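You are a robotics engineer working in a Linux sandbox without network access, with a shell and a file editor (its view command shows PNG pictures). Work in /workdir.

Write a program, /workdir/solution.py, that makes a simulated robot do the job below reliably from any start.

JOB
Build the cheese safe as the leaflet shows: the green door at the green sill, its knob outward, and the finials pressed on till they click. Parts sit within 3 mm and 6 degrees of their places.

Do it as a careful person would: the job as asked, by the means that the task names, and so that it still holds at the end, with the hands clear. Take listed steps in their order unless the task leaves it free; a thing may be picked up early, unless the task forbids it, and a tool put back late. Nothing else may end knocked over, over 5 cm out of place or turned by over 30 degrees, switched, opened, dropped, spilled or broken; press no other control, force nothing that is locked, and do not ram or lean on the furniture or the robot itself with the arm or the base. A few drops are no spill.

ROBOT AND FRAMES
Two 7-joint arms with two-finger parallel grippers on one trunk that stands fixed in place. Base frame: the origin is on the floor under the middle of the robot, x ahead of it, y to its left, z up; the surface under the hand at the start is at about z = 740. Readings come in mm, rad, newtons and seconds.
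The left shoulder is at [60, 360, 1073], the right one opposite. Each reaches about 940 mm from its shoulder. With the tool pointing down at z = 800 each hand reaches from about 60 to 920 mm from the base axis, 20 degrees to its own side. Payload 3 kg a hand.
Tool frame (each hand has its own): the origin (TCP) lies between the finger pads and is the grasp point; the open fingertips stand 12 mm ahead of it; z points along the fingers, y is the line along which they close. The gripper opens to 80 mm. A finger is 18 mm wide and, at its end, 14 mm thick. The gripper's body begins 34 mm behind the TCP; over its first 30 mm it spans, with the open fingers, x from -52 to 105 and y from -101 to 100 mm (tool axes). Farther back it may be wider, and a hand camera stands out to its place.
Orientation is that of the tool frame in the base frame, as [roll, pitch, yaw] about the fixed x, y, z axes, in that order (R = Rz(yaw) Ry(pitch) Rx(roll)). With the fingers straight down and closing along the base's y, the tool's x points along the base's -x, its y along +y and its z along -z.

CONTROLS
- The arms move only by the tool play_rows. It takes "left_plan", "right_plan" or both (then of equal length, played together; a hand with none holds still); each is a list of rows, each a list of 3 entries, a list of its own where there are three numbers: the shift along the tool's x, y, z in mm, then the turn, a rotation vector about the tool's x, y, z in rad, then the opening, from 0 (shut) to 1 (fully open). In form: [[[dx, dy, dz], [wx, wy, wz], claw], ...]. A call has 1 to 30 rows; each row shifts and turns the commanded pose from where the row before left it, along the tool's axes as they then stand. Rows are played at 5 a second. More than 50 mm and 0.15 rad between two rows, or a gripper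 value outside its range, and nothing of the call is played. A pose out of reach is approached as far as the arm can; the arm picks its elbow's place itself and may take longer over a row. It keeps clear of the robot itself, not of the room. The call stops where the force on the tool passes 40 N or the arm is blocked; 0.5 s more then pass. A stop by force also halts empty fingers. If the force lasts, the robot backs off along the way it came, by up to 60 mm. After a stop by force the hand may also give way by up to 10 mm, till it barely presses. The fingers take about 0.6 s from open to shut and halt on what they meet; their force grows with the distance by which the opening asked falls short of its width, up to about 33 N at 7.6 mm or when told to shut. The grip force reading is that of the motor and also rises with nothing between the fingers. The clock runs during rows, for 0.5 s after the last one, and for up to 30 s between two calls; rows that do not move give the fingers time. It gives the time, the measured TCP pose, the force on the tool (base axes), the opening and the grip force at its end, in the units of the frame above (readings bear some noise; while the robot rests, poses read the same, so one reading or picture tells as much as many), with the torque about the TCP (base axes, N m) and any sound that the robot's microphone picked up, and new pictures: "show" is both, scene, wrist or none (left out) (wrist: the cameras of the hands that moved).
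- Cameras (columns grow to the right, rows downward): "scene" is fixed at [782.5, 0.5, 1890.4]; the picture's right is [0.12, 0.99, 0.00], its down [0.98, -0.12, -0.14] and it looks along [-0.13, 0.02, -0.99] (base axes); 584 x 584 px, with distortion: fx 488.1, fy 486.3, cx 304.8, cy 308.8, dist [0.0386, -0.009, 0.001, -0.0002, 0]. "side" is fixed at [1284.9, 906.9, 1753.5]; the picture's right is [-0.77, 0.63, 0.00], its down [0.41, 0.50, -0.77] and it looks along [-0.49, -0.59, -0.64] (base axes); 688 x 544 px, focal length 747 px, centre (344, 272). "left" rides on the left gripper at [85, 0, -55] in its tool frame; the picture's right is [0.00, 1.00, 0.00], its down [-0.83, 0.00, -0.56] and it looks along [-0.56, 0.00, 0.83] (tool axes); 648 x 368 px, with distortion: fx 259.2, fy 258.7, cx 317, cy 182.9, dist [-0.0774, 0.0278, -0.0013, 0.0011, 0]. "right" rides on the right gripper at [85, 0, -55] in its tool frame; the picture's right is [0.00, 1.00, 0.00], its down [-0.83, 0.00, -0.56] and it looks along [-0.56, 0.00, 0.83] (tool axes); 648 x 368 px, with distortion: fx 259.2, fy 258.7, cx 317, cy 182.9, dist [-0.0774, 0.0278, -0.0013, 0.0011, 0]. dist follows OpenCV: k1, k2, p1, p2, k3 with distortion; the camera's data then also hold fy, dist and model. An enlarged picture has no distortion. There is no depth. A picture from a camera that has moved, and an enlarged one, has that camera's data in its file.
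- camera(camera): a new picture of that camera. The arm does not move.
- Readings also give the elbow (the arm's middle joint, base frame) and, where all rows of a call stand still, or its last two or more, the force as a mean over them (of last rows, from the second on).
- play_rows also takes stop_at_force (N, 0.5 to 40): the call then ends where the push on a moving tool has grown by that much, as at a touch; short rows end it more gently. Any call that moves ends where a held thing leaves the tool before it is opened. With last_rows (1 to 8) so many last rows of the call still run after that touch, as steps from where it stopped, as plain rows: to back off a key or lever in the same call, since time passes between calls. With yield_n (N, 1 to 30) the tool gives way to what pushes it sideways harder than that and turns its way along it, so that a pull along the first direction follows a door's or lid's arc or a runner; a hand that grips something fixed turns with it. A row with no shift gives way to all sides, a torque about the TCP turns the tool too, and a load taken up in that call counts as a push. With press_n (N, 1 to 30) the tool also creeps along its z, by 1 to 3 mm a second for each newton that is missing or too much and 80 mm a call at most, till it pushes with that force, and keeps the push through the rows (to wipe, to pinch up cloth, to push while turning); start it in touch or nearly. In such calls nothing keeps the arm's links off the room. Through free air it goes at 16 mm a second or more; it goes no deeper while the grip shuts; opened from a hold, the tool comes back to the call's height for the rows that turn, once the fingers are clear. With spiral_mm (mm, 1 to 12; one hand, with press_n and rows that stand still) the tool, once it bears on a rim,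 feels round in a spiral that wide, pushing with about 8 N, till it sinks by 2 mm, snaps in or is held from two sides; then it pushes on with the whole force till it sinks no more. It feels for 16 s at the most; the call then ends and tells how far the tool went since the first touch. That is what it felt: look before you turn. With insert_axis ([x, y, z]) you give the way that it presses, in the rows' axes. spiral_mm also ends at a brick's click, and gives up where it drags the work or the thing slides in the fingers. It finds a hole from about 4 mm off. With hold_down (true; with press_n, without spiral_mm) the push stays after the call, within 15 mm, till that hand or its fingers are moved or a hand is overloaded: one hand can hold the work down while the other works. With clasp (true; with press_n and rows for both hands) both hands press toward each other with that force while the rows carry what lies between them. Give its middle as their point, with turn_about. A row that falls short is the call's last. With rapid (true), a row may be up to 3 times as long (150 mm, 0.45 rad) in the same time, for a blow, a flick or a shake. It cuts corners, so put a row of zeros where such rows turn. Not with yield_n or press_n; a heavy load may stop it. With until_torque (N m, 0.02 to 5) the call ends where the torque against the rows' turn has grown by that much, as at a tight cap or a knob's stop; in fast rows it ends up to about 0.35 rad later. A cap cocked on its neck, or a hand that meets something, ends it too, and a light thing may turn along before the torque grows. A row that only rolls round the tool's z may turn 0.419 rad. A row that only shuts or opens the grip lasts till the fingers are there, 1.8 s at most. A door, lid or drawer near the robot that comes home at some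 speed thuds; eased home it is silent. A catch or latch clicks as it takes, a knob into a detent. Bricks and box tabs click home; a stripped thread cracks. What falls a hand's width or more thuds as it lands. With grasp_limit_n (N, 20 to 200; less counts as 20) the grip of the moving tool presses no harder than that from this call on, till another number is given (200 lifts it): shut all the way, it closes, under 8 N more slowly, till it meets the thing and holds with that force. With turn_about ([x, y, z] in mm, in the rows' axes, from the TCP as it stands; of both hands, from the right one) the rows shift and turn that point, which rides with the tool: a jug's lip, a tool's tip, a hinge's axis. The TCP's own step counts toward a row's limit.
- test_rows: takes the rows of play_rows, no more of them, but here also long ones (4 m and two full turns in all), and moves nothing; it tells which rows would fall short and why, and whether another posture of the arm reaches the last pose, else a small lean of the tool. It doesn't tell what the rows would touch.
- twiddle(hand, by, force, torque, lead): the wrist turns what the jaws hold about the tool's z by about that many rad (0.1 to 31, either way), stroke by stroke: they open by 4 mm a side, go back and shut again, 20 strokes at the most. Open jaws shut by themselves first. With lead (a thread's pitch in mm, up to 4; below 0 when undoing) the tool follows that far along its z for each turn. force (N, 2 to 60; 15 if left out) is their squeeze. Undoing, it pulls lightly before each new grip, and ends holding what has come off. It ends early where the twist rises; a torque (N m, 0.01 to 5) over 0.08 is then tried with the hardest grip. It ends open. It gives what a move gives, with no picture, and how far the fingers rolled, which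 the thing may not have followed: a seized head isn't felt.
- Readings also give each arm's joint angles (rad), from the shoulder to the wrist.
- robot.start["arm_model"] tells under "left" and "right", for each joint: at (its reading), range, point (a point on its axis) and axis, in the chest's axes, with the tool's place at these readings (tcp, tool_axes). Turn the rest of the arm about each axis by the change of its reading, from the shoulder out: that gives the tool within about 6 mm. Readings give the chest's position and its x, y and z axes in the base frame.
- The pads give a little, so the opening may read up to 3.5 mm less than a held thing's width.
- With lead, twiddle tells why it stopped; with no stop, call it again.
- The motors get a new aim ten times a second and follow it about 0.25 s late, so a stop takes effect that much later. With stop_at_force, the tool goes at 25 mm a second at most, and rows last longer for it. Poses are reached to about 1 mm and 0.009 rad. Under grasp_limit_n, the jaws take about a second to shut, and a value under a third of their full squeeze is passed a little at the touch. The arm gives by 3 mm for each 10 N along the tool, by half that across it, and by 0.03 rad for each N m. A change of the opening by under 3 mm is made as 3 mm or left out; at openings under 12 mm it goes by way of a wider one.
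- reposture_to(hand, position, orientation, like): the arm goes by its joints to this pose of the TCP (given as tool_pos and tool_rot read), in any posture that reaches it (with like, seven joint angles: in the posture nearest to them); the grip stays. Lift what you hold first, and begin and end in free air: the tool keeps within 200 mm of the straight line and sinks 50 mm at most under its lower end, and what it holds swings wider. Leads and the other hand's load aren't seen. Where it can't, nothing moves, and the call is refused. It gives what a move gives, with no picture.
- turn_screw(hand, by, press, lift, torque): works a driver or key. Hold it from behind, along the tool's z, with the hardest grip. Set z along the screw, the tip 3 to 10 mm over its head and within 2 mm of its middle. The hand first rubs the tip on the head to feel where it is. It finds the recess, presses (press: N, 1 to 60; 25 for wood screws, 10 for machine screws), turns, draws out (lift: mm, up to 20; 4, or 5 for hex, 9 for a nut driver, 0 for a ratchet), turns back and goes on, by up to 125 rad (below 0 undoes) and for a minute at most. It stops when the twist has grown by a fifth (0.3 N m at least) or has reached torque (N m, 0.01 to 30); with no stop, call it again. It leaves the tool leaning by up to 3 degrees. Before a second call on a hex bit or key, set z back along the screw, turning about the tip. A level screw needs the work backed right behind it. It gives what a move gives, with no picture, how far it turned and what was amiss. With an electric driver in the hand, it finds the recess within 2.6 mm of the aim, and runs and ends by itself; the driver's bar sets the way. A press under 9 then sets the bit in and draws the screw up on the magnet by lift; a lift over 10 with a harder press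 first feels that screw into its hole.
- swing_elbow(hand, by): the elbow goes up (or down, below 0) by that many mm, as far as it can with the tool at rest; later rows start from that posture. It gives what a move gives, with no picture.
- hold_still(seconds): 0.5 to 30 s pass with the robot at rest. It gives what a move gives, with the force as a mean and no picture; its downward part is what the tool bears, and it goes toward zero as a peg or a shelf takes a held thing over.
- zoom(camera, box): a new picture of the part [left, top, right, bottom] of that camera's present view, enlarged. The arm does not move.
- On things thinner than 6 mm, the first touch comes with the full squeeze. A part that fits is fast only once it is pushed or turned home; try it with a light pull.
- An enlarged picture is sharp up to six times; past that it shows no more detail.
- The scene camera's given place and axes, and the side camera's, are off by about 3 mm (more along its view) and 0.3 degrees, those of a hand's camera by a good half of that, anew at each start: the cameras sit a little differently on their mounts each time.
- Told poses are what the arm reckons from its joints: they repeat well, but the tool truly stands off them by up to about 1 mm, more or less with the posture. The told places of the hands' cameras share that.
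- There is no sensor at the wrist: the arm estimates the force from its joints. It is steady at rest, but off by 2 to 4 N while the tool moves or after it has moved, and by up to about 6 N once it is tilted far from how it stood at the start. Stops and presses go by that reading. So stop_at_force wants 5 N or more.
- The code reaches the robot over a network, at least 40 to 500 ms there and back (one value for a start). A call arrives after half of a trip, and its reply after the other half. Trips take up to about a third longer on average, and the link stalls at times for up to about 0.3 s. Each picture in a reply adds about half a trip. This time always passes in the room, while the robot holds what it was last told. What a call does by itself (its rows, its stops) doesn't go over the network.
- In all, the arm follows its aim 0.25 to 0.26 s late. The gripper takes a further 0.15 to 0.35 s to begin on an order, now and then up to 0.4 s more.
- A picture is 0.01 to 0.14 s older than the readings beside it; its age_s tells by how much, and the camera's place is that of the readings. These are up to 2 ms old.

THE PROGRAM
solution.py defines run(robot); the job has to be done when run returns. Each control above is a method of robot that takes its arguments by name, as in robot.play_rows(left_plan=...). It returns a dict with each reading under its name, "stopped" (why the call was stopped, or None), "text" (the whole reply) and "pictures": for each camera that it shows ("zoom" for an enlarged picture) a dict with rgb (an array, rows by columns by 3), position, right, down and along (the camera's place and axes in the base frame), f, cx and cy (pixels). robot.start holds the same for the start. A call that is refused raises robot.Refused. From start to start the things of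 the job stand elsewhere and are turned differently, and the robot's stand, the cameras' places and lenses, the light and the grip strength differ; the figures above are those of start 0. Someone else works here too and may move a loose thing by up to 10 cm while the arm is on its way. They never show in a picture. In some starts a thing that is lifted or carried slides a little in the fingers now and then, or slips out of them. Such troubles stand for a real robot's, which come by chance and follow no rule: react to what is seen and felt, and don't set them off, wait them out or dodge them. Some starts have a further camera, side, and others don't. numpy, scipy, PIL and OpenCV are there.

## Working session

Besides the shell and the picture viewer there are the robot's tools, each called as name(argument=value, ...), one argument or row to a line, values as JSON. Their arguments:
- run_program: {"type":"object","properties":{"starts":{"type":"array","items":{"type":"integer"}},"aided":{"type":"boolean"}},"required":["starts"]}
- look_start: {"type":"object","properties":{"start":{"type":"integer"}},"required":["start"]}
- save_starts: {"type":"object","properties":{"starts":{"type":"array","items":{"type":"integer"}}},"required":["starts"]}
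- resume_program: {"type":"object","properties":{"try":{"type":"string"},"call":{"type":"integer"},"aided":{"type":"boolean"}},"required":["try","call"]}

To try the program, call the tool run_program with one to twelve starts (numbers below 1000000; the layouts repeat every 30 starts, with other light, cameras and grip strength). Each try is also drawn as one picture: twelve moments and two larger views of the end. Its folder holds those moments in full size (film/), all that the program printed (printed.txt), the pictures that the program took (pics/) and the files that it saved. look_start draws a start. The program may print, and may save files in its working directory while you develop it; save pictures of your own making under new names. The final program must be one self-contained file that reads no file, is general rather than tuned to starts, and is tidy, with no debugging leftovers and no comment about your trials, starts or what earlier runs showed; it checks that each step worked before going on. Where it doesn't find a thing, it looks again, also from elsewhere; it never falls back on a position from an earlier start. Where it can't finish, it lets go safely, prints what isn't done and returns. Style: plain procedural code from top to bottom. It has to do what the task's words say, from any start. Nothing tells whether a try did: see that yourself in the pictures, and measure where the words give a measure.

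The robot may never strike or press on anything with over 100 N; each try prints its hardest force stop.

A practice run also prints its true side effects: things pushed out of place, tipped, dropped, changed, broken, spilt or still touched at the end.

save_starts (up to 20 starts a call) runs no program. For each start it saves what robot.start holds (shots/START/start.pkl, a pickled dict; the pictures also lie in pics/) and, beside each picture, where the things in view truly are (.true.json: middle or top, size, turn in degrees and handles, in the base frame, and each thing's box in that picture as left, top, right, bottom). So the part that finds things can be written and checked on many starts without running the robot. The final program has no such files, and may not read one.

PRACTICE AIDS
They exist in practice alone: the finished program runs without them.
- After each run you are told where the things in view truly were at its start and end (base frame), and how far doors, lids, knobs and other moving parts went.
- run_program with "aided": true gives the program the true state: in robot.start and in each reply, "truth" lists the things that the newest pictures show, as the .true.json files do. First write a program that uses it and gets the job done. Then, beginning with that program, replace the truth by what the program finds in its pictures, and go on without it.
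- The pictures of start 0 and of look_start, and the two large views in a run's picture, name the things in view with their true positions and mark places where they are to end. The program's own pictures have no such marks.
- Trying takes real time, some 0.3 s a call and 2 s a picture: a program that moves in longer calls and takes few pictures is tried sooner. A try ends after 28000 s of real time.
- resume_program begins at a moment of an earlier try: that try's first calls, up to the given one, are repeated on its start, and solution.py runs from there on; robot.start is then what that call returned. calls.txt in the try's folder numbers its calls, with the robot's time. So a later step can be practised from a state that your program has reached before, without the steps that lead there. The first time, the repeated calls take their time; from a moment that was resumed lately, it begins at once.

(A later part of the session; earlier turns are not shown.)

```bash
cd /workdir && sed -n 331,640p src/g_job.py
```

```text
def hand_over(name, grips):
    """Passes a held post to the other hand, which takes it by the easiest of the grips; gives that grip."""
    thing, hand = THINGS[name], PALM + finger_boxes(50)
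    giver, taker = thing["on"], other_hand(thing["on"])
    offers = np.array([MEETING @ turn("z", yaw) @ turn("x", tip) @ turn("z", side) @ DOWN
                       for yaw in (0, -30, 30) for tip in range(-90, 91, 15) for side in (-90, 90)])
    takes = inverse(tool(giver)) @ thing["pose"] @ np.array([grip[1] for grip in grips])
    costs = np.array([grip[0] + 3 * take[2, 2] + 60 / gap + meeting_costs(taker, offers @ take) if gap > 15 else np.full(len(offers), np.inf)
                      for grip, take, gap in zip(grips, takes, gaps(takes, hand, hand))]) + meeting_costs(giver, offers)
    if not np.isfinite(costs).any():
        raise Trouble(f"the hands cannot pass the {name}")
    which, offer = np.unravel_index((costs + variety(costs.shape)).argmin(), costs.shape)
    grip = grips[which][1]
    move(giver, at_height(aloft(giver, STATE["aim"][giver]), MEETING[2, 3]))
    travel(giver, offers[offer])
    STATE["opening"][taker] = 50
    travel(taker, thing["pose"] @ grip @ shift(0, 0, -190))
    try:
        move(taker, thing["pose"] @ grip @ shift(0, 0, -80), step=25)
        refit_held(name, [look(camera, room_of(name, 15)) for camera in HANDS])
        move(taker, thing["pose"] @ grip @ shift(0, 0, -55), step=SLOW)
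        close_on(name, taker, thing["pose"] @ grip, 24)
        thing.update(on=taker, pose=tool(taker) @ inverse(grip), way_back=None)
    finally:
        empty = taker if thing["on"] == giver else giver
        set_jaws(empty, 50)
        play(empty, [STATE["aim"][empty] @ shift(0, 0, -190)], 20)
        park(empty)
    return grip


def pass_and_set_in(name, plan):
    """Passes a held post from hand to hand till one that reaches a free seat has it by its top, and puts it in."""
    seats, height = THINGS["floor"]["pose"] @ np.array(SEATS["post"])[free_seats("post")], plan["grip"][2, 3]
    grips = {hand: [(cost + setting_costs(hand, seats @ grip).min(), grip) for cost, grip, _, _ in GRIPS["post"]] for hand in HANDS}
    able = [hand for hand in HANDS if min(cost for cost, _ in grips[hand]) < np.inf]
    if not able:
        raise Trouble(f"no hand reaches a seat for the {name}")
    while height > 80 or other_hand(THINGS[name]["on"]) not in able:
        height = hand_over(name, LOW_POST_GRIPS)[2, 3]
    hand = other_hand(THINGS[name]["on"])
    grip = hand_over(name, grips[hand])
    place = seats[setting_costs(hand, seats @ grip).argmin()] @ grip
    postures, costs = postures_for(STATE["arm"][hand], place[None])
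    travel(hand, at_height(aloft(hand, place), MEETING[2, 3]), postures[0, costs.argmin()])
    move(hand, raised(place, 190))
    set_in(name, {"hand": hand, "place": place, "grip": grip, "opening": 44})


def put_back(name):
    """Returns a held thing to where it was taken; if that has failed before, sets it down where it is."""
    thing = THINGS[name]
    hand, plan = thing["on"], thing["way_back"]
    if thing["kind"] not in FLAT or STATE["setbacks"] > PATIENCE:
        thing["way_back"] = None
    if plan:
        way = [at_height(plan["pick"], plan["high"]), *plan["across"]]
        nearest = np.argmin([sum(apart(pose, at_height(tool(hand), plan["high"]))) for pose in way])
        rise(hand, plan["high"] + max(tool(hand)[2, 3] - room_of(name)[:, 2].min() - plan["grip"][2, 3], 0), 20)
        move(hand, *[at_height(pose, STATE["aim"][hand][2, 3]) for pose in way[nearest::-1]])
    if not plan or plan["bearer"] != "rack":
        feel_to(hand, raised(STATE["aim"][hand], TABLE - room_of(name)[:, 2].min() - 4), 6)
    elif thing["kind"] in FLAT:
        measure_panel(name, "rack")
        if lean(thing["pose"]) > 5:
            straighten(name, THINGS["rack"]["pose"] @ plan["home"])
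        slide_in(name, "rack", plan["home"], SLOT_DEEP)
    else:
        feel_in(name, "rack", plan["home"], SLOT_DEEP)
    let_go(name, plan["opening"] if plan else 50)


def free_hands():
    for hand in HANDS:
        if held_by(hand):
            put_back(held_by(hand))
        elif tool(hand)[2, 3] < CLEAR - 5:
            set_jaws(hand, min(max(STATE["opening"][hand], reading(hand, "width") + 12, 36), OPEN))
            play(hand, [backed(STATE["aim"][hand], 40)], SLOW)


def plans_to_seats(name, seat_costs):
    kind = THINGS[name]["kind"]
    goals = [(cost, THINGS["floor"]["pose"] @ SEATS[kind][k], set_in) for k, cost in seat_costs.items() if upright(name)]
    return carry_plans(name, GRIPS[kind], goals, 44 if kind in FLAT else 20)


def supposing(poses, question):
    """The answer to the question if things were at these poses."""
    now = {name: THINGS[name]["pose"] for name in poses}
    for name, pose in poses.items():
        THINGS[name]["pose"] = pose
    answer = question()
    for name, pose in now.items():
        THINGS[name]["pose"] = pose
    return answer


def plans_to_pass(name):
    """Ways to lift a post, however it lies, for the other hand to take."""
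    goals = [(0, THINGS[name]["pose"], pass_and_set_in)]
    return chain(carry_plans(name, FALLEN_POST_GRIPS + GRIPS["post"], goals, 14), carry_plans(name, HEMMED_POST_GRIPS, goals, 11))


def plans_to_ledge(name):
    """Ways to stand a finial on the edge of the safe's roof."""
    goals = [(0, THINGS["floor"]["pose"] @ ledge, set_down) for ledge in LEDGES]
    return carry_plans(name, GRIPS["finial"] if upright(name) else LYING_FINIAL_GRIPS, goals, 14)


def barred_later(name, pose):
    """Whether a finial at this pose could not be taken once the safe is roofed."""
    roofed = {other: THINGS["floor"]["pose"] @ seat for kind in SEATS for other, seat in zip(named(kind), SEATS[kind])}
    return supposing({**roofed, name: pose}, lambda: next(plans_to_ledge(name), {"cost": np.inf})["cost"] > 8)


def plans_aside(name):
    """Ways to put a finial down in the open, on or beside the roof board, so that it can be taken from there."""
    board, pose = THINGS["board"]["pose"], THINGS[name]["pose"]
    side = np.sign(carry(inverse(board), THINGS["floor"]["pose"][:3, 3])[1])
    spots = [carry(board, (x, -side * 180, 0)) for x in (10, 90)] + [carry(board, (118, -side * y, BOARD_THICK)) for y in (0, 70)]
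    rests = [np.eye(4)] if upright(name) else [shift(0, 0, 16) @ spin @ turn("y", 90) @ shift(*-FINIAL_MIDDLE) for spin in spins(45)]
    poses = np.array([shift(*spot) @ rest for spot in spots for rest in rests])
    room = gaps(poses, FINIAL["bulk"], boxes_but(name, "board"))
    goals = [(0, goal, set_down) for gap, goal in zip(room, poses) if gap > 20 and not barred_later(name, goal)]
    if upright(name):
        return carry_plans(name, GRIPS["finial"], goals, 12)
    return carry_plans(name, UPENDED_FINIAL_GRIPS if lean(pose) > 150 else LYING_FINIAL_GRIPS + rough_grips(name), goals, 12)


def carry_out(name, plans):
    plan = approach(name, plans)
    STATE["in work"] = name
    take(name, plan)
    plan["finish"](name, plan)
    STATE["in work"] = None


def carry_first(choices):
    """Carries out the first of the (name, way to plan) for which there is a plan."""
    for name, way in choices:
        plans = way(name)
        first = next(plans, None)
        if first:
            return carry_out(name, chain([first], plans))
    raise Trouble("there is no way to take the next part")


def seat_choices(kind):
    """Shares out the free seats among the loose parts so that all are within reach; parts out of the rack and hard ones come first."""
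    names, seats = loose(kind), free_seats(kind)
    costs = np.array([[next(plans_to_seats(name, {k: 0}), {"cost": 50})["cost"] for k in seats] for name in names])
    for row, column in sorted(zip(*linear_sum_assignment(costs)), key=lambda pair: (THINGS[names[pair[0]]]["on"] == "rack", -(costs[pair] % 50))):
        yield names[row], partial(plans_to_seats, seat_costs={k: 0 if k == seats[column] else 10 for k in seats})


def read_posts(names):
    """Finds which way these posts' grooves face, unless that is known; one that is wrong in the safe counts as loose again."""
    names = [name for name in names if not THINGS[name].get("read")]
    views = look_round(np.vstack([room_of(name) for name in names]), 3 if names[0] in built() else 2) if names else []
    for name in names:
        seat = THINGS[name]["pose"]
        read_grooves(name, views)
        if name in built():
            THINGS[name].update({"pose": seat} if apart(seat, THINGS[name]["pose"])[1] < 45 else {"on": None})


def place_posts():
    for _ in range(16):
        read_posts(loose("post") or named("post"))
        if not loose("post"):
            return
        passes = [(name, plans_to_pass) for name in loose("post")]
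        carry_first(chain((choice for choice in passes if not upright(choice[0])), seat_choices("post"), passes))
    raise Trouble("the posts would not all go in")


def place_roof():
    """The held roof hides the safe, so the hand that is to carry it looks first."""
    hand = next(plans_to_seats("roof", {0: 0}), {"hand": "left"})["hand"]
    refit_bearer("floor", look_round(room_of("floor") + 100 * UP, 2, [hand]))
    carry_out("roof", plans_to_seats("roof", {0: 0}))


def place_finials():
    for name in loose("finial"):
        inspect_finial(name)
    for _ in range(16):
        for name in named("finial"):
            if name in built() and not THINGS[name].get("clicked"):
                press_head(name)
        if not free_seats("finial"):
            return
        ways = [partial(plans_to_seats, seat_costs=dict.fromkeys(free_seats("finial"), 0)), plans_to_ledge, plans_aside]
        carry_first((name, way) for way in ways for name in loose("finial"))
    raise Trouble("the finials would not all go on")


def clear_strays():
    """Moves aside each finial that lies too close to the floor, as far as the fingers can get at it yet."""
    for name in loose("finial"):
        if np.abs(carry(inverse(THINGS["floor"]["pose"]) @ THINGS[name]["pose"], FINIAL_MIDDLE)[:2]).max() < 230:
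            inspect_finial(name)
            plans = list(islice(plans_aside(name), 10)) if barred_later(name, THINGS[name]["pose"]) else []
            if plans:
                carry_out(name, plans)


def draw_floor_near(force):
    """Slides the floor, pressing on it with the force, to the middle between rack and roof board, near enough for both arms."""
    floor, rack = THINGS["floor"]["pose"], THINGS["rack"]["pose"]
    middle = (rack[:3, 3] + THINGS["roof"]["pose"][:3, 3]) / 2
    if built() or floor[0, 3] < max(rack[0, 3] - 35, 600) + 30:
        return
    home = shift(max(rack[0, 3] - 35, 600), middle[1], floor[2, 3]) @ turn("z", heading(rack) + np.round((heading(floor) - heading(rack)) / 90) * 90)
    toward = unit(carry(inverse(floor), home[:3, 3]))
    grips = np.concatenate([shift(*toward * lead + 12 * UP) @ spins(90) @ DOWN for lead in (20, 55)])
    hand, best = easiest(lambda hand: sum(pose_costs(hand, raised(end, 8) @ grips, OPEN, obstacles_but("floor")) for end in (floor, home)))
    grip = grips[best]
    STATE["opening"][hand] = 64
    travel(hand, at_height(home @ grip, HIGH))
    move(hand, raised(floor @ grip, 190))
    find_again("floor", [look(hand, room_of("floor", 60))])
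    if apart(floor, THINGS["floor"]["pose"])[0] > 12:
        return
    floor = THINGS["floor"]["pose"]
    move(hand, raised(floor @ grip, 15), step=30)
    if feel_to(hand, raised(floor @ grip, -6), 6, GENTLE) > 2:
        before = tool(hand)
        for _ in range(3):
            bear_down(hand, force)
            if not play(hand, [at_height(home @ inverse(floor) @ before, STATE["aim"][hand][2, 3])], step=6):
                break
        set_pose("floor", at_height(levelled(tool(hand) @ inverse(before) @ floor), floor[2, 3]))
    play(hand, [raised(STATE["aim"][hand], 35)], step=SLOW)
    move(hand, raised(STATE["aim"][hand], 160))
    find_again("floor", [look(hand, room_of("floor", 80))])


def take_stock(round_number):
    """Looks over the table for the safe and for each part whose place is in doubt."""
    overview = survey(round_number)
    if not THINGS:
        find_kit(overview, round_number < 2)
    else:
        find_again("floor", overview)
        for name in ("rack", "board"):
            with suppress(Trouble):
                find_again(name, overview)
    name = STATE.pop("in work", None)
    if name in THINGS and name not in built():
        lose(name)
    for name in missing("panel", "door", "roof"):
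        find_slab(name, overview)
    for name in missing("post"):
        find_post(name)
    for name in missing("finial"):
        find_finial(name, overview)


def build():
    for force in (16, 20, 24, 20, 16, 24):
        draw_floor_near(force)
    if loose("roof"):
        clear_strays()
    place_posts()
    for kind in FLAT:
        while loose(kind):
            carry_first(seat_choices(kind))
    if loose("roof"):
        place_roof()
    place_finials()


def run(robot):
    begin(robot)
    for hand in HANDS:
        calibrate(hand)
    for round_number in range(ROUNDS):
        try:
            free_hands()
            take_stock(round_number)
            build()
            break
        except (Trouble, robot.Refused) as trouble:
            print("Taking stock again:", trouble)
            STATE["setbacks"] += 1
        if STATE["setbacks"] > PATIENCE:
            break
    for step in (free_hands, free_hands, partial(park, "left"), partial(park, "right")):
        try:
            step()
        except (Trouble, robot.Refused) as trouble:
            print("While drawing back:", trouble)
    undone = [name for name in PARTS if name not in built() or (name in named("finial") and not THINGS[name].get("clicked"))]
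    print("Not in place: " + ", ".join(undone) if undone else "The cheese safe is built.")
```

```bash
cd /workdir && cat src/b_vision.py
```

```text
# ---------------------------------------------------------------- pictures

def as_view(picture, correction=(0, 0, 0)):
    """A picture with its camera's pose; correction moves the camera along its own axes."""
    axes = np.column_stack([picture["right"], picture["down"], picture["along"]])
    rgb = np.asarray(picture["rgb"])
    return {"pose": frame(Rotation.from_matrix(axes).as_matrix(), picture["position"]) @ shift(*correction),
            "f": np.array([picture["f"], picture.get("fy", picture["f"])]), "c": np.array([picture["cx"], picture["cy"]]),
            "dist": picture.get("dist"), "size": np.array(rgb.shape[1::-1]),
            "rgb": cv2.GaussianBlur(rgb.astype(np.float32), (0, 0), 0.6)}


def project(view, points):
    """Pixels of points in the base frame; those behind the camera land far outside."""
    local = (np.asarray(points, float) - view["pose"][:3, 3]) @ view["pose"][:3, :3]
    depth = np.maximum(local[..., 2], 1.0)
    x, y = local[..., 0] / depth, local[..., 1] / depth
    if view["dist"] is not None:
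        k1, k2, p1, p2, k3 = view["dist"]
        r2 = np.minimum(x * x + y * y, 3.0)
        gain = 1 + r2 * (k1 + r2 * (k2 + r2 * k3))
        x, y = x * gain + 2 * p1 * x * y + p2 * (r2 + 2 * x * x), y * gain + p1 * (r2 + 2 * y * y) + 2 * p2 * x * y
    pixels = np.stack([x, y], -1) * view["f"] + view["c"]
    return np.where(local[..., 2:] > 1.0, np.clip(pixels, -1e4, 1e4), -1e4)


def sight_line(view, pixel):
    flat = (np.asarray(pixel, float) - view["c"]) / view["f"]
    if view["dist"] is not None:
        flat = cv2.undistortPoints(flat.reshape(1, 1, 2), np.eye(3), np.array(view["dist"], float)).ravel()
    return unit(view["pose"][:3, :3] @ [flat[0], flat[1], 1.0])


def inside(view, pixels, border=2):
    return np.all((pixels > border) & (pixels < view["size"] - border), -1)


def sample(image, pixels):
    """Image values at an (n, m, 2) array of pixel places."""
    grid = (pixels - 0.5).astype(np.float32)
    return cv2.remap(image, grid[..., 0], grid[..., 1], cv2.INTER_LINEAR, borderMode=cv2.BORDER_REPLICATE)


def green(rgb):
    """How green each colour is, from 0 to 1."""
    return np.clip(10 * (rgb[..., 1] - np.maximum(rgb[..., 0], rgb[..., 2])) / (rgb[..., 1] + 12), 0, 1)


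def cool(rgb):
    """How far each colour is from that of wood, from 0 to 1."""
    return np.clip(7 * ((rgb[..., 1] + 4) / (rgb[..., 0] + 6) - 0.76), 0, 1)


def white(rgb):
    return np.clip(5 * (rgb.min(-1) / (rgb.max(-1) + 20) - 0.5), 0, 1)


def hidden(eye, points, boxes):
    """Which points lie behind or inside one of the boxes, seen from eye."""
    if not len(boxes) or not len(points):
        return np.zeros(len(points), bool)
    poses, halves = np.array([b[0] for b in boxes]), np.array([b[1] for b in boxes]) - 0.15
    start = np.einsum("bji,bj->bi", poses[:, :3, :3], eye - poses[:, :3, 3])[:, None]
    way = (points - eye) @ poses[:, :3, :3]
    way[np.abs(way) < 1e-9] = 1e-9
    a, b = (-halves[:, None] - start) / way, (halves[:, None] - start) / way
    enter, leave = np.minimum(a, b).max(-1), np.maximum(a, b).min(-1)
    return ((enter < leave) & (enter < 1) & (leave > 0)).any(0)


def behind_turned(eye, points, at, profile):
    """Which points are hidden by a turned solid; all in the solid's own frame."""
    steps = np.concatenate([np.arange(0.5, 6, 0.75), np.arange(6, 60, 2.0)])
    way = points[:, None] + unit(eye - points)[:, None] * steps[:, None] - at
    radius = np.interp(way[..., 2], profile[:, 1], profile[:, 0], left=0, right=0)
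    return (np.hypot(way[..., 0], way[..., 1]) < radius - 0.12).any(1)


def turned_edges(eye, at, profile):
    """The rims of a turned solid and the lines where it turns away from the eye."""
    edges = [e for radius, z in profile for e in circle(at[0], at[1], at[2] + z, radius)]
    eye = eye - at
    for (r0, z0), (r1, z1) in zip(profile, profile[1:]):
        cosine = (r0 + (r1 - r0) * (eye[2] - z0) / (z1 - z0)) / max(np.hypot(eye[0], eye[1]), 1e-6)
        if abs(cosine) < 1:
            for side in (-1, 1):
                a = np.arctan2(eye[1], eye[0]) + side * np.arccos(cosine)
                edges.append(at + np.array([[r * np.cos(a), r * np.sin(a), z] for r, z in ((r0, z0), (r1, z1))]))
    return edges


def edge_points(view, model, pose, others, most):
    """Points on the model's edges that this view can see, and the edges' directions there."""
    eye = view["pose"][:3, 3]
    own_eye = carry(inverse(pose), eye)
    edges = list(model["edges"]) + [e for at, profile in model["turned"] for e in turned_edges(own_eye, at, profile)]
    edges = np.array(edges)
    ends = carry(pose, edges)
    depth = np.maximum((ends - eye) @ view["pose"][:3, 2], 20.0)
    across = np.linalg.norm(np.cross(ends[:, 1] - ends[:, 0], unit(ends.mean(1) - eye)), axis=1)
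    length = across * view["f"][0] / depth.mean(1)
    count = np.clip(np.ceil(length / 5), 1, 150).astype(int)
    which = np.repeat(np.arange(len(edges)), count)
    part = np.concatenate([(np.arange(n) + 0.5) / n for n in count])[:, None]
    own = edges[which, 0] * (1 - part) + edges[which, 1] * part
    points = carry(pose, own)
    keep = np.flatnonzero(inside(view, project(view, points), 4) & (length[which] > 0.8))
    keep = keep[~hidden(eye, points[keep], placed(pose, model["boxes"]) + list(others) + view.get("hiders", []))]
    for at, profile in model["turned"]:
        keep = keep[~behind_turned(own_eye, own[keep], at, profile)]
    if len(keep) > most:
        keep = keep[np.linspace(0, len(keep) - 1, most).astype(int)]
    return points[keep], unit(ends[which[keep], 1] - ends[which[keep], 0])


def edges_near(view, pixels, normals, reach, most=8):
    """Across each point: how far off the strongest edges of the picture lie (px), and how marked they are (0 to 1)."""
    offsets = np.arange(-reach - 2, reach + 2.1, 0.5 if reach < 16 else 1.0)
    step = offsets[1] - offsets[0]
    line = pixels[:, None] + normals[:, None] * offsets[:, None]
    tangents = normals[:, None, ::-1] * [-1, 1]
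    colours = np.mean([sample(view["rgb"], line + tangents * k) for k in (-3, -1.5, 0, 1.5, 3)], 0)
    span = int(round(1 / step))
    slope = np.zeros(colours.shape[:2])
    slope[:, span:-span] = (np.linalg.norm(colours[:, 2 * span:] - colours[:, :-2 * span], axis=-1)
                            / (np.linalg.norm(colours[:, span:-span], axis=-1) + 50))
    left, mid, right = slope[:, :-2], slope[:, 1:-1], slope[:, 2:]
    peaks = np.where((mid > left) & (mid >= right) & (left > 0) & (right > 0) & inside(view, line[:, 1:-1], 1), mid, 0)
    best = np.argsort(-peaks, 1)[:, :most]
    left, mid, right, height = (np.take_along_axis(a, best, 1) for a in (left, mid, right, peaks))
    where = offsets[1:-1][best] + step * np.clip(0.5 * (left - right) / (left - 2 * mid + right - 1e-9), -0.5, 0.5)
    return where, height ** 2 / (height ** 2 + 0.04 ** 2)


def nudged(pose, axes, change):
    """The pose shifted by change[:3] and turned by change[3:] (rad), along and about the given axes."""
    return axes @ frame(Rotation.from_rotvec(change[3:]).as_matrix(), change[:3]) @ inverse(axes) @ pose


def edge_evidence(views, model, pose, axes, spread, others, most=450):
    """For each visible edge point: its motion across the edge per unit of spread, the picture's edges
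    near it, and their strength. Distances count in units of what a good fit may miss by."""
    moves, found, strengths = [], [], []
    for view in views:
        points, ways = edge_points(view, model, pose, others, most)
        if not len(points):
            continue
        pixels = project(view, points)
        normals = unit(project(view, points + 0.1 * ways) - pixels)[:, ::-1] * [-1, 1]
        motions = [np.tile(a, (len(points), 1)) for a in axes[:3, :3].T]
        motions += [np.cross(a, points - axes[:3, 3]) for a in axes[:3, :3].T]
        move = np.column_stack([((project(view, points + 1e-3 * m) - pixels) * normals).sum(1) * 1e3 for m in motions]) * spread
        depth = (points - view["pose"][:3, 3]) @ view["pose"][:3, 2]
        slack = np.hypot(0.45, 0.13 * view["f"][0] / depth)[:, None]
        reach = np.clip(np.percentile(np.linalg.norm(move, axis=1), 90) * 1.2 + 3 * slack.mean(), 3, 160)
        where, strength = edges_near(view, pixels, normals, int(reach))
        moves.append(move / slack)
        found.append(where / slack)
        strengths.append(strength)
    if not moves:
        return np.zeros((0, 6)), np.zeros((0, 8)), np.zeros((0, 8))
    return np.vstack(moves), np.vstack(found), np.vstack(strengths)


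def settle(moves, found, strengths, guesses, widths, middle):
    """Lets each guess slide to the nearest agreement of model and picture; gives the guesses and, for a shift
    along each axis, the share of the edges that would tell of it and that the pictures bear out."""
    weight = 40.0 / len(moves)
    for width in widths:
        miss = found[None] - (guesses @ moves.T)[..., None]
        pull = strengths * np.exp(-0.5 * (miss / width) ** 2)
        nearest = pull.argmax(-1)[..., None]
        miss, pull = np.take_along_axis(miss, nearest, -1)[..., 0], np.take_along_axis(pull, nearest, -1)[..., 0]
        stiff = np.einsum("gn,ni,nj->gij", pull * weight / width ** 2, moves, moves) + 2 * np.eye(6)
        force = (pull * weight / width ** 2 * miss) @ moves + 2 * (middle - guesses)
        guesses = guesses + np.linalg.solve(stiff, force[..., None])[..., 0]
    return guesses, pull @ (np.abs(moves[:, :3]) / np.abs(moves[:, :3]).sum(0))


def fit(views, model, pose, spread, axes=None, others=()):
    """The pose near the given one at which the model's edges lie on the pictures' edges, and how well they do (0 to 1).
    spread: how far it may be off along (mm) and about (degrees) the axes; others: boxes that may hide it."""
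    axes = pose if axes is None else axes
    spread = np.array(spread, float) * [1, 1, 1, DEG, DEG, DEG] + 1e-6
    moves, found, strengths = edge_evidence(views, model, pose, axes, spread, others)
    if len(moves) < 12:
        return pose, 0.0
    trials = np.vstack([np.zeros(6), qmc.Sobol(6, seed=1).random_base2(12) * 2 - 1])
    sizes = np.sqrt((moves ** 2).mean(0))
    width = 1.5
    while np.prod(np.maximum(sizes / width, 1)) > len(trials) / 4:
        width *= 1.15
    few = np.linspace(0, len(moves) - 1, min(len(moves), 250)).astype(int)
    grid = np.arange(-200, 201) * width / 4
    table = (strengths[few, :, None] * np.exp(-0.5 * ((found[few, :, None] - grid) / width) ** 2)).max(1)
    cells = np.clip(np.rint(trials @ moves[few].T * 4 / width).astype(int) + 200, 0, 400)
    best = np.argsort(-table[np.arange(len(few)), cells].mean(1))[:40]
    widths = np.concatenate([np.geomspace(width, 1.2, 8), [1.2, 1.2]])
    guesses, support = settle(moves[few], found[few], strengths[few], np.vstack([trials[best], trials[:1]]), widths, 0)
    change = guesses[np.argmax((support.mean(1) + support.min(1)) / 2 - 0.01 * (guesses ** 2).sum(1))]
    for widths in ((2.5, 2, 1.5, 1.2), (1.5, 1.2, 1.2)):
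        now = nudged(pose, axes, change * spread)
        moves, found, strengths = edge_evidence(views, model, now, nudged(axes, axes, change * spread), spread * 0.1, others)
        if len(moves) < 12:
            return now, 0.0
        step, support = settle(moves * 10, found, strengths, np.zeros((1, 6)), widths, -change)
        change = change + step[0]
    return nudged(pose, axes, change * spread), float(support.min())


def best_fit(views, model, starts, spread, axes=None, others=()):
    """The best of the fits from several poses; the first has a small lead. Given axes ride along with the thing."""
    fits = [fit(views, model, start, spread, None if axes is None else start @ inverse(starts[0]) @ axes, others) for start in starts]
    return fits[np.argmax([support + 0.03 * (k == 0) for k, (_, support) in enumerate(fits)])]
```

```bash
cd /workdir && cat dev/a_log.py dev/c_diag.py dev/l_lower.py dev/s_swing.py; cat lib.py; cat t59.py; cat t53.py; cat t57.py
```

```text
# ================================================================ DEV
import pickle, time as _time
_print=print
_LOG=open('log.txt','w')
def print(*a,**k):
    _print(*a,file=_LOG,flush=True)
    if not str(a[0]).startswith((' ','#','TRUTH','FOUND','KEYS')): _print(*a,f"#{DEV['n']}")
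DEV={'seen':set(),'n':0,'pic':0,'fits':[],'t0':_time.time()}
def _show(T): return f"{np.round(T[:3,3],1).tolist()} y{heading(T):.1f} l{lean(T):.1f}"
class _Robot:
    def __init__(s,r): s.r=r; s.start=r.start; s.Refused=r.Refused
    def __getattr__(s,n):
        f=getattr(s.r,n)
        def g(**k):
            DEV['n']+=1
            try: r=f(**k)
            except s.r.Refused as e:
                print(f"    #{DEV['n']} {n} REFUSED {str(e)[:200]}"); raise
            if n=='test_rows':
                if 'every row is in reach' not in r['text']: print('    test_rows',r['text'][:400].replace('\n',' / '))
                DEV['tr']=1; return r
            DEV.setdefault('calls',[]).append((n,k,{a:b for a,b in r.items() if a not in('pictures','truth')}))
            for c,p in (r.get('pictures') or {}).items(): p['tag']=DEV['pic']; DEV['pic']+=1
            if 'truth' in r and r['truth']:
                DEV['truth']=r['truth']
                new=[x for x in r['truth'] if 'centre' in x and (x['name'],str(x['centre']),x.get('tilt')) not in DEV['seen']]
                DEV['seen']|={(x['name'],str(x['centre']),x.get('tilt')) for x in new}
                if not r.get('pictures'): new=[x for x in new if min(np.linalg.norm(np.array(x['centre'])-r[h+'_tool_pos']) for h in HANDS)>110]
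                if new: print(f"      true#{DEV['n']}",'; '.join(f"{x['name'].split()[-1]} {[int(v) for v in x['centre']]} {x.get('yaw') or 0:.0f}"+(f" t{x['tilt']:.0f}" if x.get('tilt') else '') for x in new))
            ex=[l for l in r['text'].split('\n') if l and not l.startswith(('left_','right_','chest','time','left joints','right joints','truth','stops so far'))]
            if n in('play_rows','reposture_to','hold_still') and (r['stopped'] or ex):
                h='left' if 'left_plan' in k or k.get('hand')=='left' else 'right'
                print(f"    #{DEV['n']} {h[0]} {r[h+'_tool_pos']} F{r[h+'_force']} w{r[h+'_width']} {({a:b for a,b in k.items() if 'plan' not in a and a!='insert_axis'} if n=='play_rows' else n)} | "+' / '.join(ex).replace('the force on the tool changed by as much as was asked','TOUCH').replace("; the commanded pose now lies on the row's line, as far along as the tool got",'')[:260])
            return r
        return g
_as_view=as_view
def as_view(p,correction=(0,0,0)):
    v=_as_view(p,correction); v['tag']=p.get('tag'); return v
def _kind(model): return next((k for k,m in SHAPES.items() if m['edges'].shape==model['edges'].shape and np.allclose(m['edges'],model['edges'],atol=1e-4)),'comb')
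_fit=fit
def fit(views,model,pose,spread,axes=None,others=()):
    P,s=_fit(views,model,pose,spread,axes,others)
    if not DEV.get('quiet'):
        A=pose if axes is None else axes; D=inverse(A)@P@inverse(pose)@A
        kind=_kind(model)
        print(f"    fit{len(DEV['fits'])} {kind} {[v.get('tag') for v in views]} s{s:.2f} d{np.round(D[:3,3],1).tolist()} r{np.round(rotvec(D[:3,:3])/DEG,1).tolist()} -> {_show(P)}")
        DEV['fits'].append(dict(views=[{k:x for k,x in v.items() if k!='rgb'} for v in views],model=kind if kind!='comb' else model,pose=pose,spread=spread,axes=axes,others=others,result=P))
    return P,s
_approach=approach
def approach(name,plans):
    p=_approach(name,plans)
    print(f"#{DEV['n']} t{STATE['reading']['time']:.0f} plan {name}:", f"{p['hand']} c{p['cost']:.1f} to {p['finish'].__name__} {p['place'][:2,3].round().tolist()} h{p['grip'][2,3]:.0f} tilt {lean(p['pick']@DOWN):.0f}/{lean(p['place']@DOWN):.0f} yaw {heading(p['pick']@DOWN):.0f}/{heading(p['place']@DOWN):.0f} q{p['posture'].round(1).tolist()} w{p['thick']}")
    return p
_run=run
def run(robot):
    for c,p in robot.start['pictures'].items(): p['tag']=f'000_{c}'
    DEV['truth']=robot.start.get('truth'); DEV['seen']={(x['name'],str(x.get('centre')),x.get('tilt')) for x in DEV['truth'] or []}
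    try: _run(_Robot(robot))
    finally:
        pickle.dump(DEV['fits'],open('fits.pkl','wb')); pickle.dump(DEV['calls'],open('calls.pkl','wb')); print('calls',DEV['n'],'sim',STATE['reading']['time'],'real',round(_time.time()-DEV['t0']))
def _truth_dump(tag):
    t=[]
    for c in STATE['camera']:
        if c not in HANDS: STATE['robot'].camera(camera=c); t+=DEV['truth'] or []
    t={(x['name'],str(x.get('centre'))):x for x in t}.values()
    print('TRUTH',tag,'; '.join(f"{x['name'].split()[-1]} {[int(v) for v in x['centre']]} {x.get('yaw') or 0:.0f}"+(f" t{x['tilt']}" if x.get('tilt') else '') for x in t if 'centre' in x and x['name'].split()[-1] in('floor','post','panel','door','roof','finial')))
_ts=take_stock
def take_stock(n):
    DEV['quiet']=n==0
    try: _ts(n)
    finally:
        DEV['quiet']=False
        if n: _truth_dump('at stock'); pickle.dump(({k:{a:b for a,b in t.items() if a!='way_back'} for k,t in THINGS.items()},STATE['arm']),open(f'things{n}.pkl','wb'))
    print('FOUND','; '.join(f"{n} {_show(t['pose'])}" for n,t in THINGS.items() if 'seat' not in t and (n.split()[0] not in('post','panel','door') or t['pose'][2,2]<.99)))
_find=find
def find(kind,views,near=None):
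    P=_find(kind,views,near)
    m=SEARCHES[kind]
    print('    find',kind,None if P is None else (round(_fit(views,m[0],P,(1,1,3,0,0,.5))[1],2), float(round(colour_at(views,carry(P,m[3]),m[4]),2)) if m[3] else ''))
    return P
_rg=read_grooves
def read_grooves(name,views):
    DEV['quiet']=True
    try: _rg(name,views)
    finally: DEV['quiet']=False
    P=THINGS[name]['pose']; print('    grooves',name,_show(P))
_fi=finial_in
def finial_in(views,point):
    DEV['quiet']=True; P=_fi(views,point); DEV['quiet']=False
    print('    finial_in',[v['tag'] for v in views],np.round(point).tolist(),None if P is None else (np.round(carry(P,[0,0,16.5]),1).tolist(),np.round(P[:3,2],2).tolist()))
    return P
_bf=best_fit
def best_fit(views,model,starts,spread,axes=None,others=()):
    q=DEV.get('quiet'); DEV['quiet']=True
    P,s=_bf(views,model,starts,spread,axes,others); DEV['quiet']=q
    pose=starts[0]; A=pose if axes is None else axes; D=inverse(A)@P@inverse(pose)@A
    kind=_kind(model)
    print(f"    fit{len(DEV['fits'])} {kind}{'H' if DEV.get('held') else '' if len(starts)==1 else '*'} {[v.get('tag') for v in views]} s{s:.2f} d{np.round(D[:3,3],1).tolist()} r{np.round(rotvec(D[:3,:3])/DEG,1).tolist()} -> {_show(P)}")
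    if DEV.get('held') and (apart(D,np.eye(4))[0]>5 or apart(D,np.eye(4))[1]>4): print(f"SLID {kind} #{DEV['n']} s{s:.2f} d{np.round(D[:3,3],1).tolist()} r{np.round(rotvec(D[:3,:3])/DEG,1).tolist()}")
    DEV['fits'].append(dict(views=[{k:x for k,x in v.items() if k!='rgb'} for v in views],model=kind if kind!='comb' else model,pose=pose,starts=starts,spread=spread,axes=axes,others=others,result=P))
    return P,s
_rh=refit_held
def refit_held(name,views):
    DEV['held']=True
    try: _rh(name,views)
    finally: DEV['held']=False
_fp=fit_post
def fit_post(views,middle,others):
    DEV['quiet']=True; P,s=_fp(views,middle,others); DEV['quiet']=False
    print(f"    fit_post from {middle[:3,3].round().tolist()} s{s:.2f} mid {carry(P,[0,0,78]).round(1).tolist()} z{P[:3,2].round(2).tolist()} x{P[:3,0].round(2).tolist()}")
    return P,s
_gs=green_spot
def green_spot(*a):
    r=_gs(*a); print(f"    green {r[0]:.2f} {r[1].tolist()}"); return r
PATIENCE=6
_lower=lower
def lower(name,goal,entry,started=lambda:True):
    DEV['info']=''
    r=_lower(name,goal,entry,started)
    print(f"    LOWER {name} {r} {DEV['info']}")
    if not r: print(f"miss {name} {DEV['info']}")
    return r
_enters=enters
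def enters(name,bearer):
    b=carry(THINGS[name]["pose"], PANEL_FEET); r=_enters(name,bearer)
    DEV['info']+=f" enters {(b-carry(THINGS[name]['pose'], PANEL_FEET))[:,2].round(1).tolist()}"
    return r
_bp=between_posts
def between_posts(seat,hand):
    P=_bp(seat,hand); print('    between',(carry(inverse(seat)@P,PANEL_FEET)-PANEL_FEET)[:,:2].round(1).tolist()); return P
_take=take
def take(name,plan):
    thing,hand=THINGS[name],plan['hand']
    if thing['kind'] not in FLAT or name in DEV.setdefault('swung',[]): return _take(name,plan)
    DEV['swung'].append(name); across=plan['across']
    _take(name,dict(plan,across=[at_height(plan['pick'],plan['high'])]))
    thing['way_back']['across']=across
    slot=THINGS['rack']['pose']@thing['way_back']['home']; grip=inverse(thing['pose'])@tool(hand)
    far=np.argmax(np.linalg.norm(carry(thing['pose'],PANEL_FEET)-tool(hand)[:3,3],axis=1)); k=len(DEV['swung'])
    foot=PANEL_FEET[far if k!=2 else 1-far]; angle=(35,20,15,42)[k-1]
    inward = np.sign(carry(inverse(slot), THINGS["rack"]["pose"][:3, 3])[0])
    base=slot@shift(20*inward,0,SLOT_DEEP)
    move_held(name,raised(base,180)); move_held(name,raised(base,8),25); feel_to(hand,raised(STATE['aim'][hand],-14),6)
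    start=STATE['aim'][hand]; corner=thing['pose']@shift(*foot); was=inverse(tool(hand))@thing['pose']
    rolled=np.array([corner@turn('x',-np.sign(foot[1])*a)@inverse(corner) for a in np.linspace(0,angle,13)[1:]])
    play(hand,[frame(start[:3,:3],p) for p in carry_each(rolled,start[:3,3])],GENTLE,press_n=8)
    rise(hand,plan['high']+40,20); move(hand,*[raised(p,40) for p in across])
    print('SWUNG',name,angle)
import glob,pickle,json,time
for _f in sorted(glob.glob('/workdir/src/*.py')): exec(compile(open(_f).read(),_f,'exec'))
from PIL import Image
def L(f): return pickle.load(open(f,'rb'))
def draw(view,items,scale=1,others=()):
    im=cv2.resize(np.clip(view['rgb'],0,255).astype(np.uint8),None,fx=scale,fy=scale,interpolation=cv2.INTER_CUBIC)
    for (m,T),col in zip(items,[(0,255,255),(255,0,255),(255,255,255),(0,0,255)]*9):
        P,_=edge_points(view,m,T,others,1500)
        for u in project(view,P): cv2.circle(im,tuple(np.rint((u*scale-.5)*8).astype(int)),6,col,-1,cv2.LINE_AA,3)
    return im
def tile(ims,out,cols):
    w=max(i.shape[1] for i in ims);h=max(i.shape[0] for i in ims)
    W=Image.new('RGB',(cols*w,(len(ims)+cols-1)//cols*h))
    for k,i in enumerate(ims): W.paste(Image.fromarray(i),(k%cols*w,k//cols*h))
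    W.save(out)
def show(T): return f"{np.round(T[:3,3],2).tolist()} yaw {heading(T):.2f} lean {lean(T):.2f}"
def runs(n): return sorted(glob.glob(f"/workdir/runs/{n}" if "_" in str(n) else f"/workdir/runs/{int(n):03d}_*"))[0]+"/"
def picture(d,tag):
    if isinstance(tag,int): tag=[f.split('/')[-1][:-5] for f in sorted(glob.glob(d+'pics/*.json'),key=lambda f:int(f.split('/')[-1].split('_')[0])) if '/000_' not in f and 'true' not in f][tag]
    p=json.load(open(d+'pics/'+tag+'.json')); p['rgb']=np.array(Image.open(d+'pics/'+tag+'.png').convert('RGB')); return p
def loadfit(n,k):
    d=runs(n); f=dict(L(d+'fits.pkl')[k])
    f['views']=[dict(v,rgb=as_view(picture(d,v['tag']))['rgb']) for v in f['views']]
    if isinstance(f['model'],str): f['model']=SHAPES[f['model']]
    return f
def load_things(run,n):
    T,arm=L(runs(run)+f'things{n}.pkl'); THINGS.clear(); THINGS.update(T)
    STATE.update(arm=arm,dice=np.random.default_rng(0),setbacks=0)
def why(name,grips,spare):
    ob=obstacles_but(name); out=[]
    for c,g,turns,thick in grips:
        for P in THINGS[name]['pose']@turns@g:
            if abs(P[2,1])>.72 or P[2,2]>0.2: continue
            P=P[None]; out.append((round(lean(P[0]@DOWN)),round(heading(P[0]@DOWN)),g[:3,3].round().tolist(),round(way_gaps(P,PALM,ob)[0]),round(way_gaps(P,finger_boxes(thick+spare),ob)[0]),round(way_gaps(P,PALM,boxes_of(name))[0]),[round(float(pose_costs(h,P,thick+spare,ob)[0]),1) for h in HANDS]))
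    return out
def sp(p): return f"{p['hand']} c{p['cost']:.1f} to {p['finish'].__name__} grip {p['grip'][:3,3].round().tolist()} tilt {lean(p['pick']@DOWN):.0f}/{lean(p['place']@DOWN):.0f} yaw {heading(p['pick']@DOWN):.0f}/{heading(p['place']@DOWN):.0f} at {p['place'][:3,3].round().tolist()}"
def unbuild():
    for k,x in enumerate(RACK_SLOTS,1):
        add_thing(f"post {k}",THINGS['rack']['pose']@shift(x,100,26),'rack'); add_thing(f"panel {k}" if k<4 else 'door',THINGS['rack']['pose']@shift(x,-40,12),'rack')
    add_thing('roof',THINGS['board']['pose']@shift(-30,0,22),'board')
    for n in named('finial'):
        if n in built(): del THINGS[n]
from lib import *
load_things('035_start24',1)
for n,t in THINGS.items():
    if t['kind'] in('floor','rack','board','roof','leaflet'): print(n,show(t['pose']))
floor, rack = THINGS["floor"]["pose"], THINGS["rack"]["pose"]
middle = (rack[:3, 3] + THINGS["roof"]["pose"][:3, 3]) / 2
home = shift(max(rack[0, 3] - 35, 600), middle[1], floor[2, 3]) @ turn("z", heading(rack) + np.round((heading(floor) - heading(rack)) / 90) * 90)
toward = unit(carry(inverse(floor), home[:3, 3]))
grips = np.concatenate([shift(*toward * lead + 12 * UP) @ spins(90) @ DOWN for lead in (20, 55)])
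ob=obstacles_but('floor')
for end in (floor,home):
    P=raised(end,8)@grips
    print(show(end)); print(way_gaps(P,PALM,ob).round(),[pose_costs(h,P,OPEN,ob).round(1) for h in HANDS])
from lib import *
import sys
run=sys.argv[1]; a,b=int(sys.argv[2]),int(sys.argv[3])
calls=L(runs(run)+'calls.pkl')
for i,(n,k,r) in enumerate(calls):
    if a<=i<b and n=='play_rows':
        h='left' if 'left_plan' in k else 'right'
        R=Rotation.from_euler('xyz',r[h+'_tool_rot']).as_matrix()
        print(i,h[0],len(k[h+'_plan']),k.get('stop_at_force',''),r[h+'_tool_pos'],r[h+'_tool_rot'],'F',r[h+'_force'],'Ttool',np.round(np.array(r[h+'_torque'])@R,2).tolist(),'w',r[h+'_width'],'STOP' if r['stopped'] else '')
from lib import *
import sys
ims=[]
for a in sys.argv[2:]:
    n,k=a.split(':'); f=loadfit(n,int(k))
    for v in f['views']: ims.append(draw(v,[(f['model'],f['result'])],float(sys.argv[1]),f['others']))
tile(ims,'pics/a.png',2)
```

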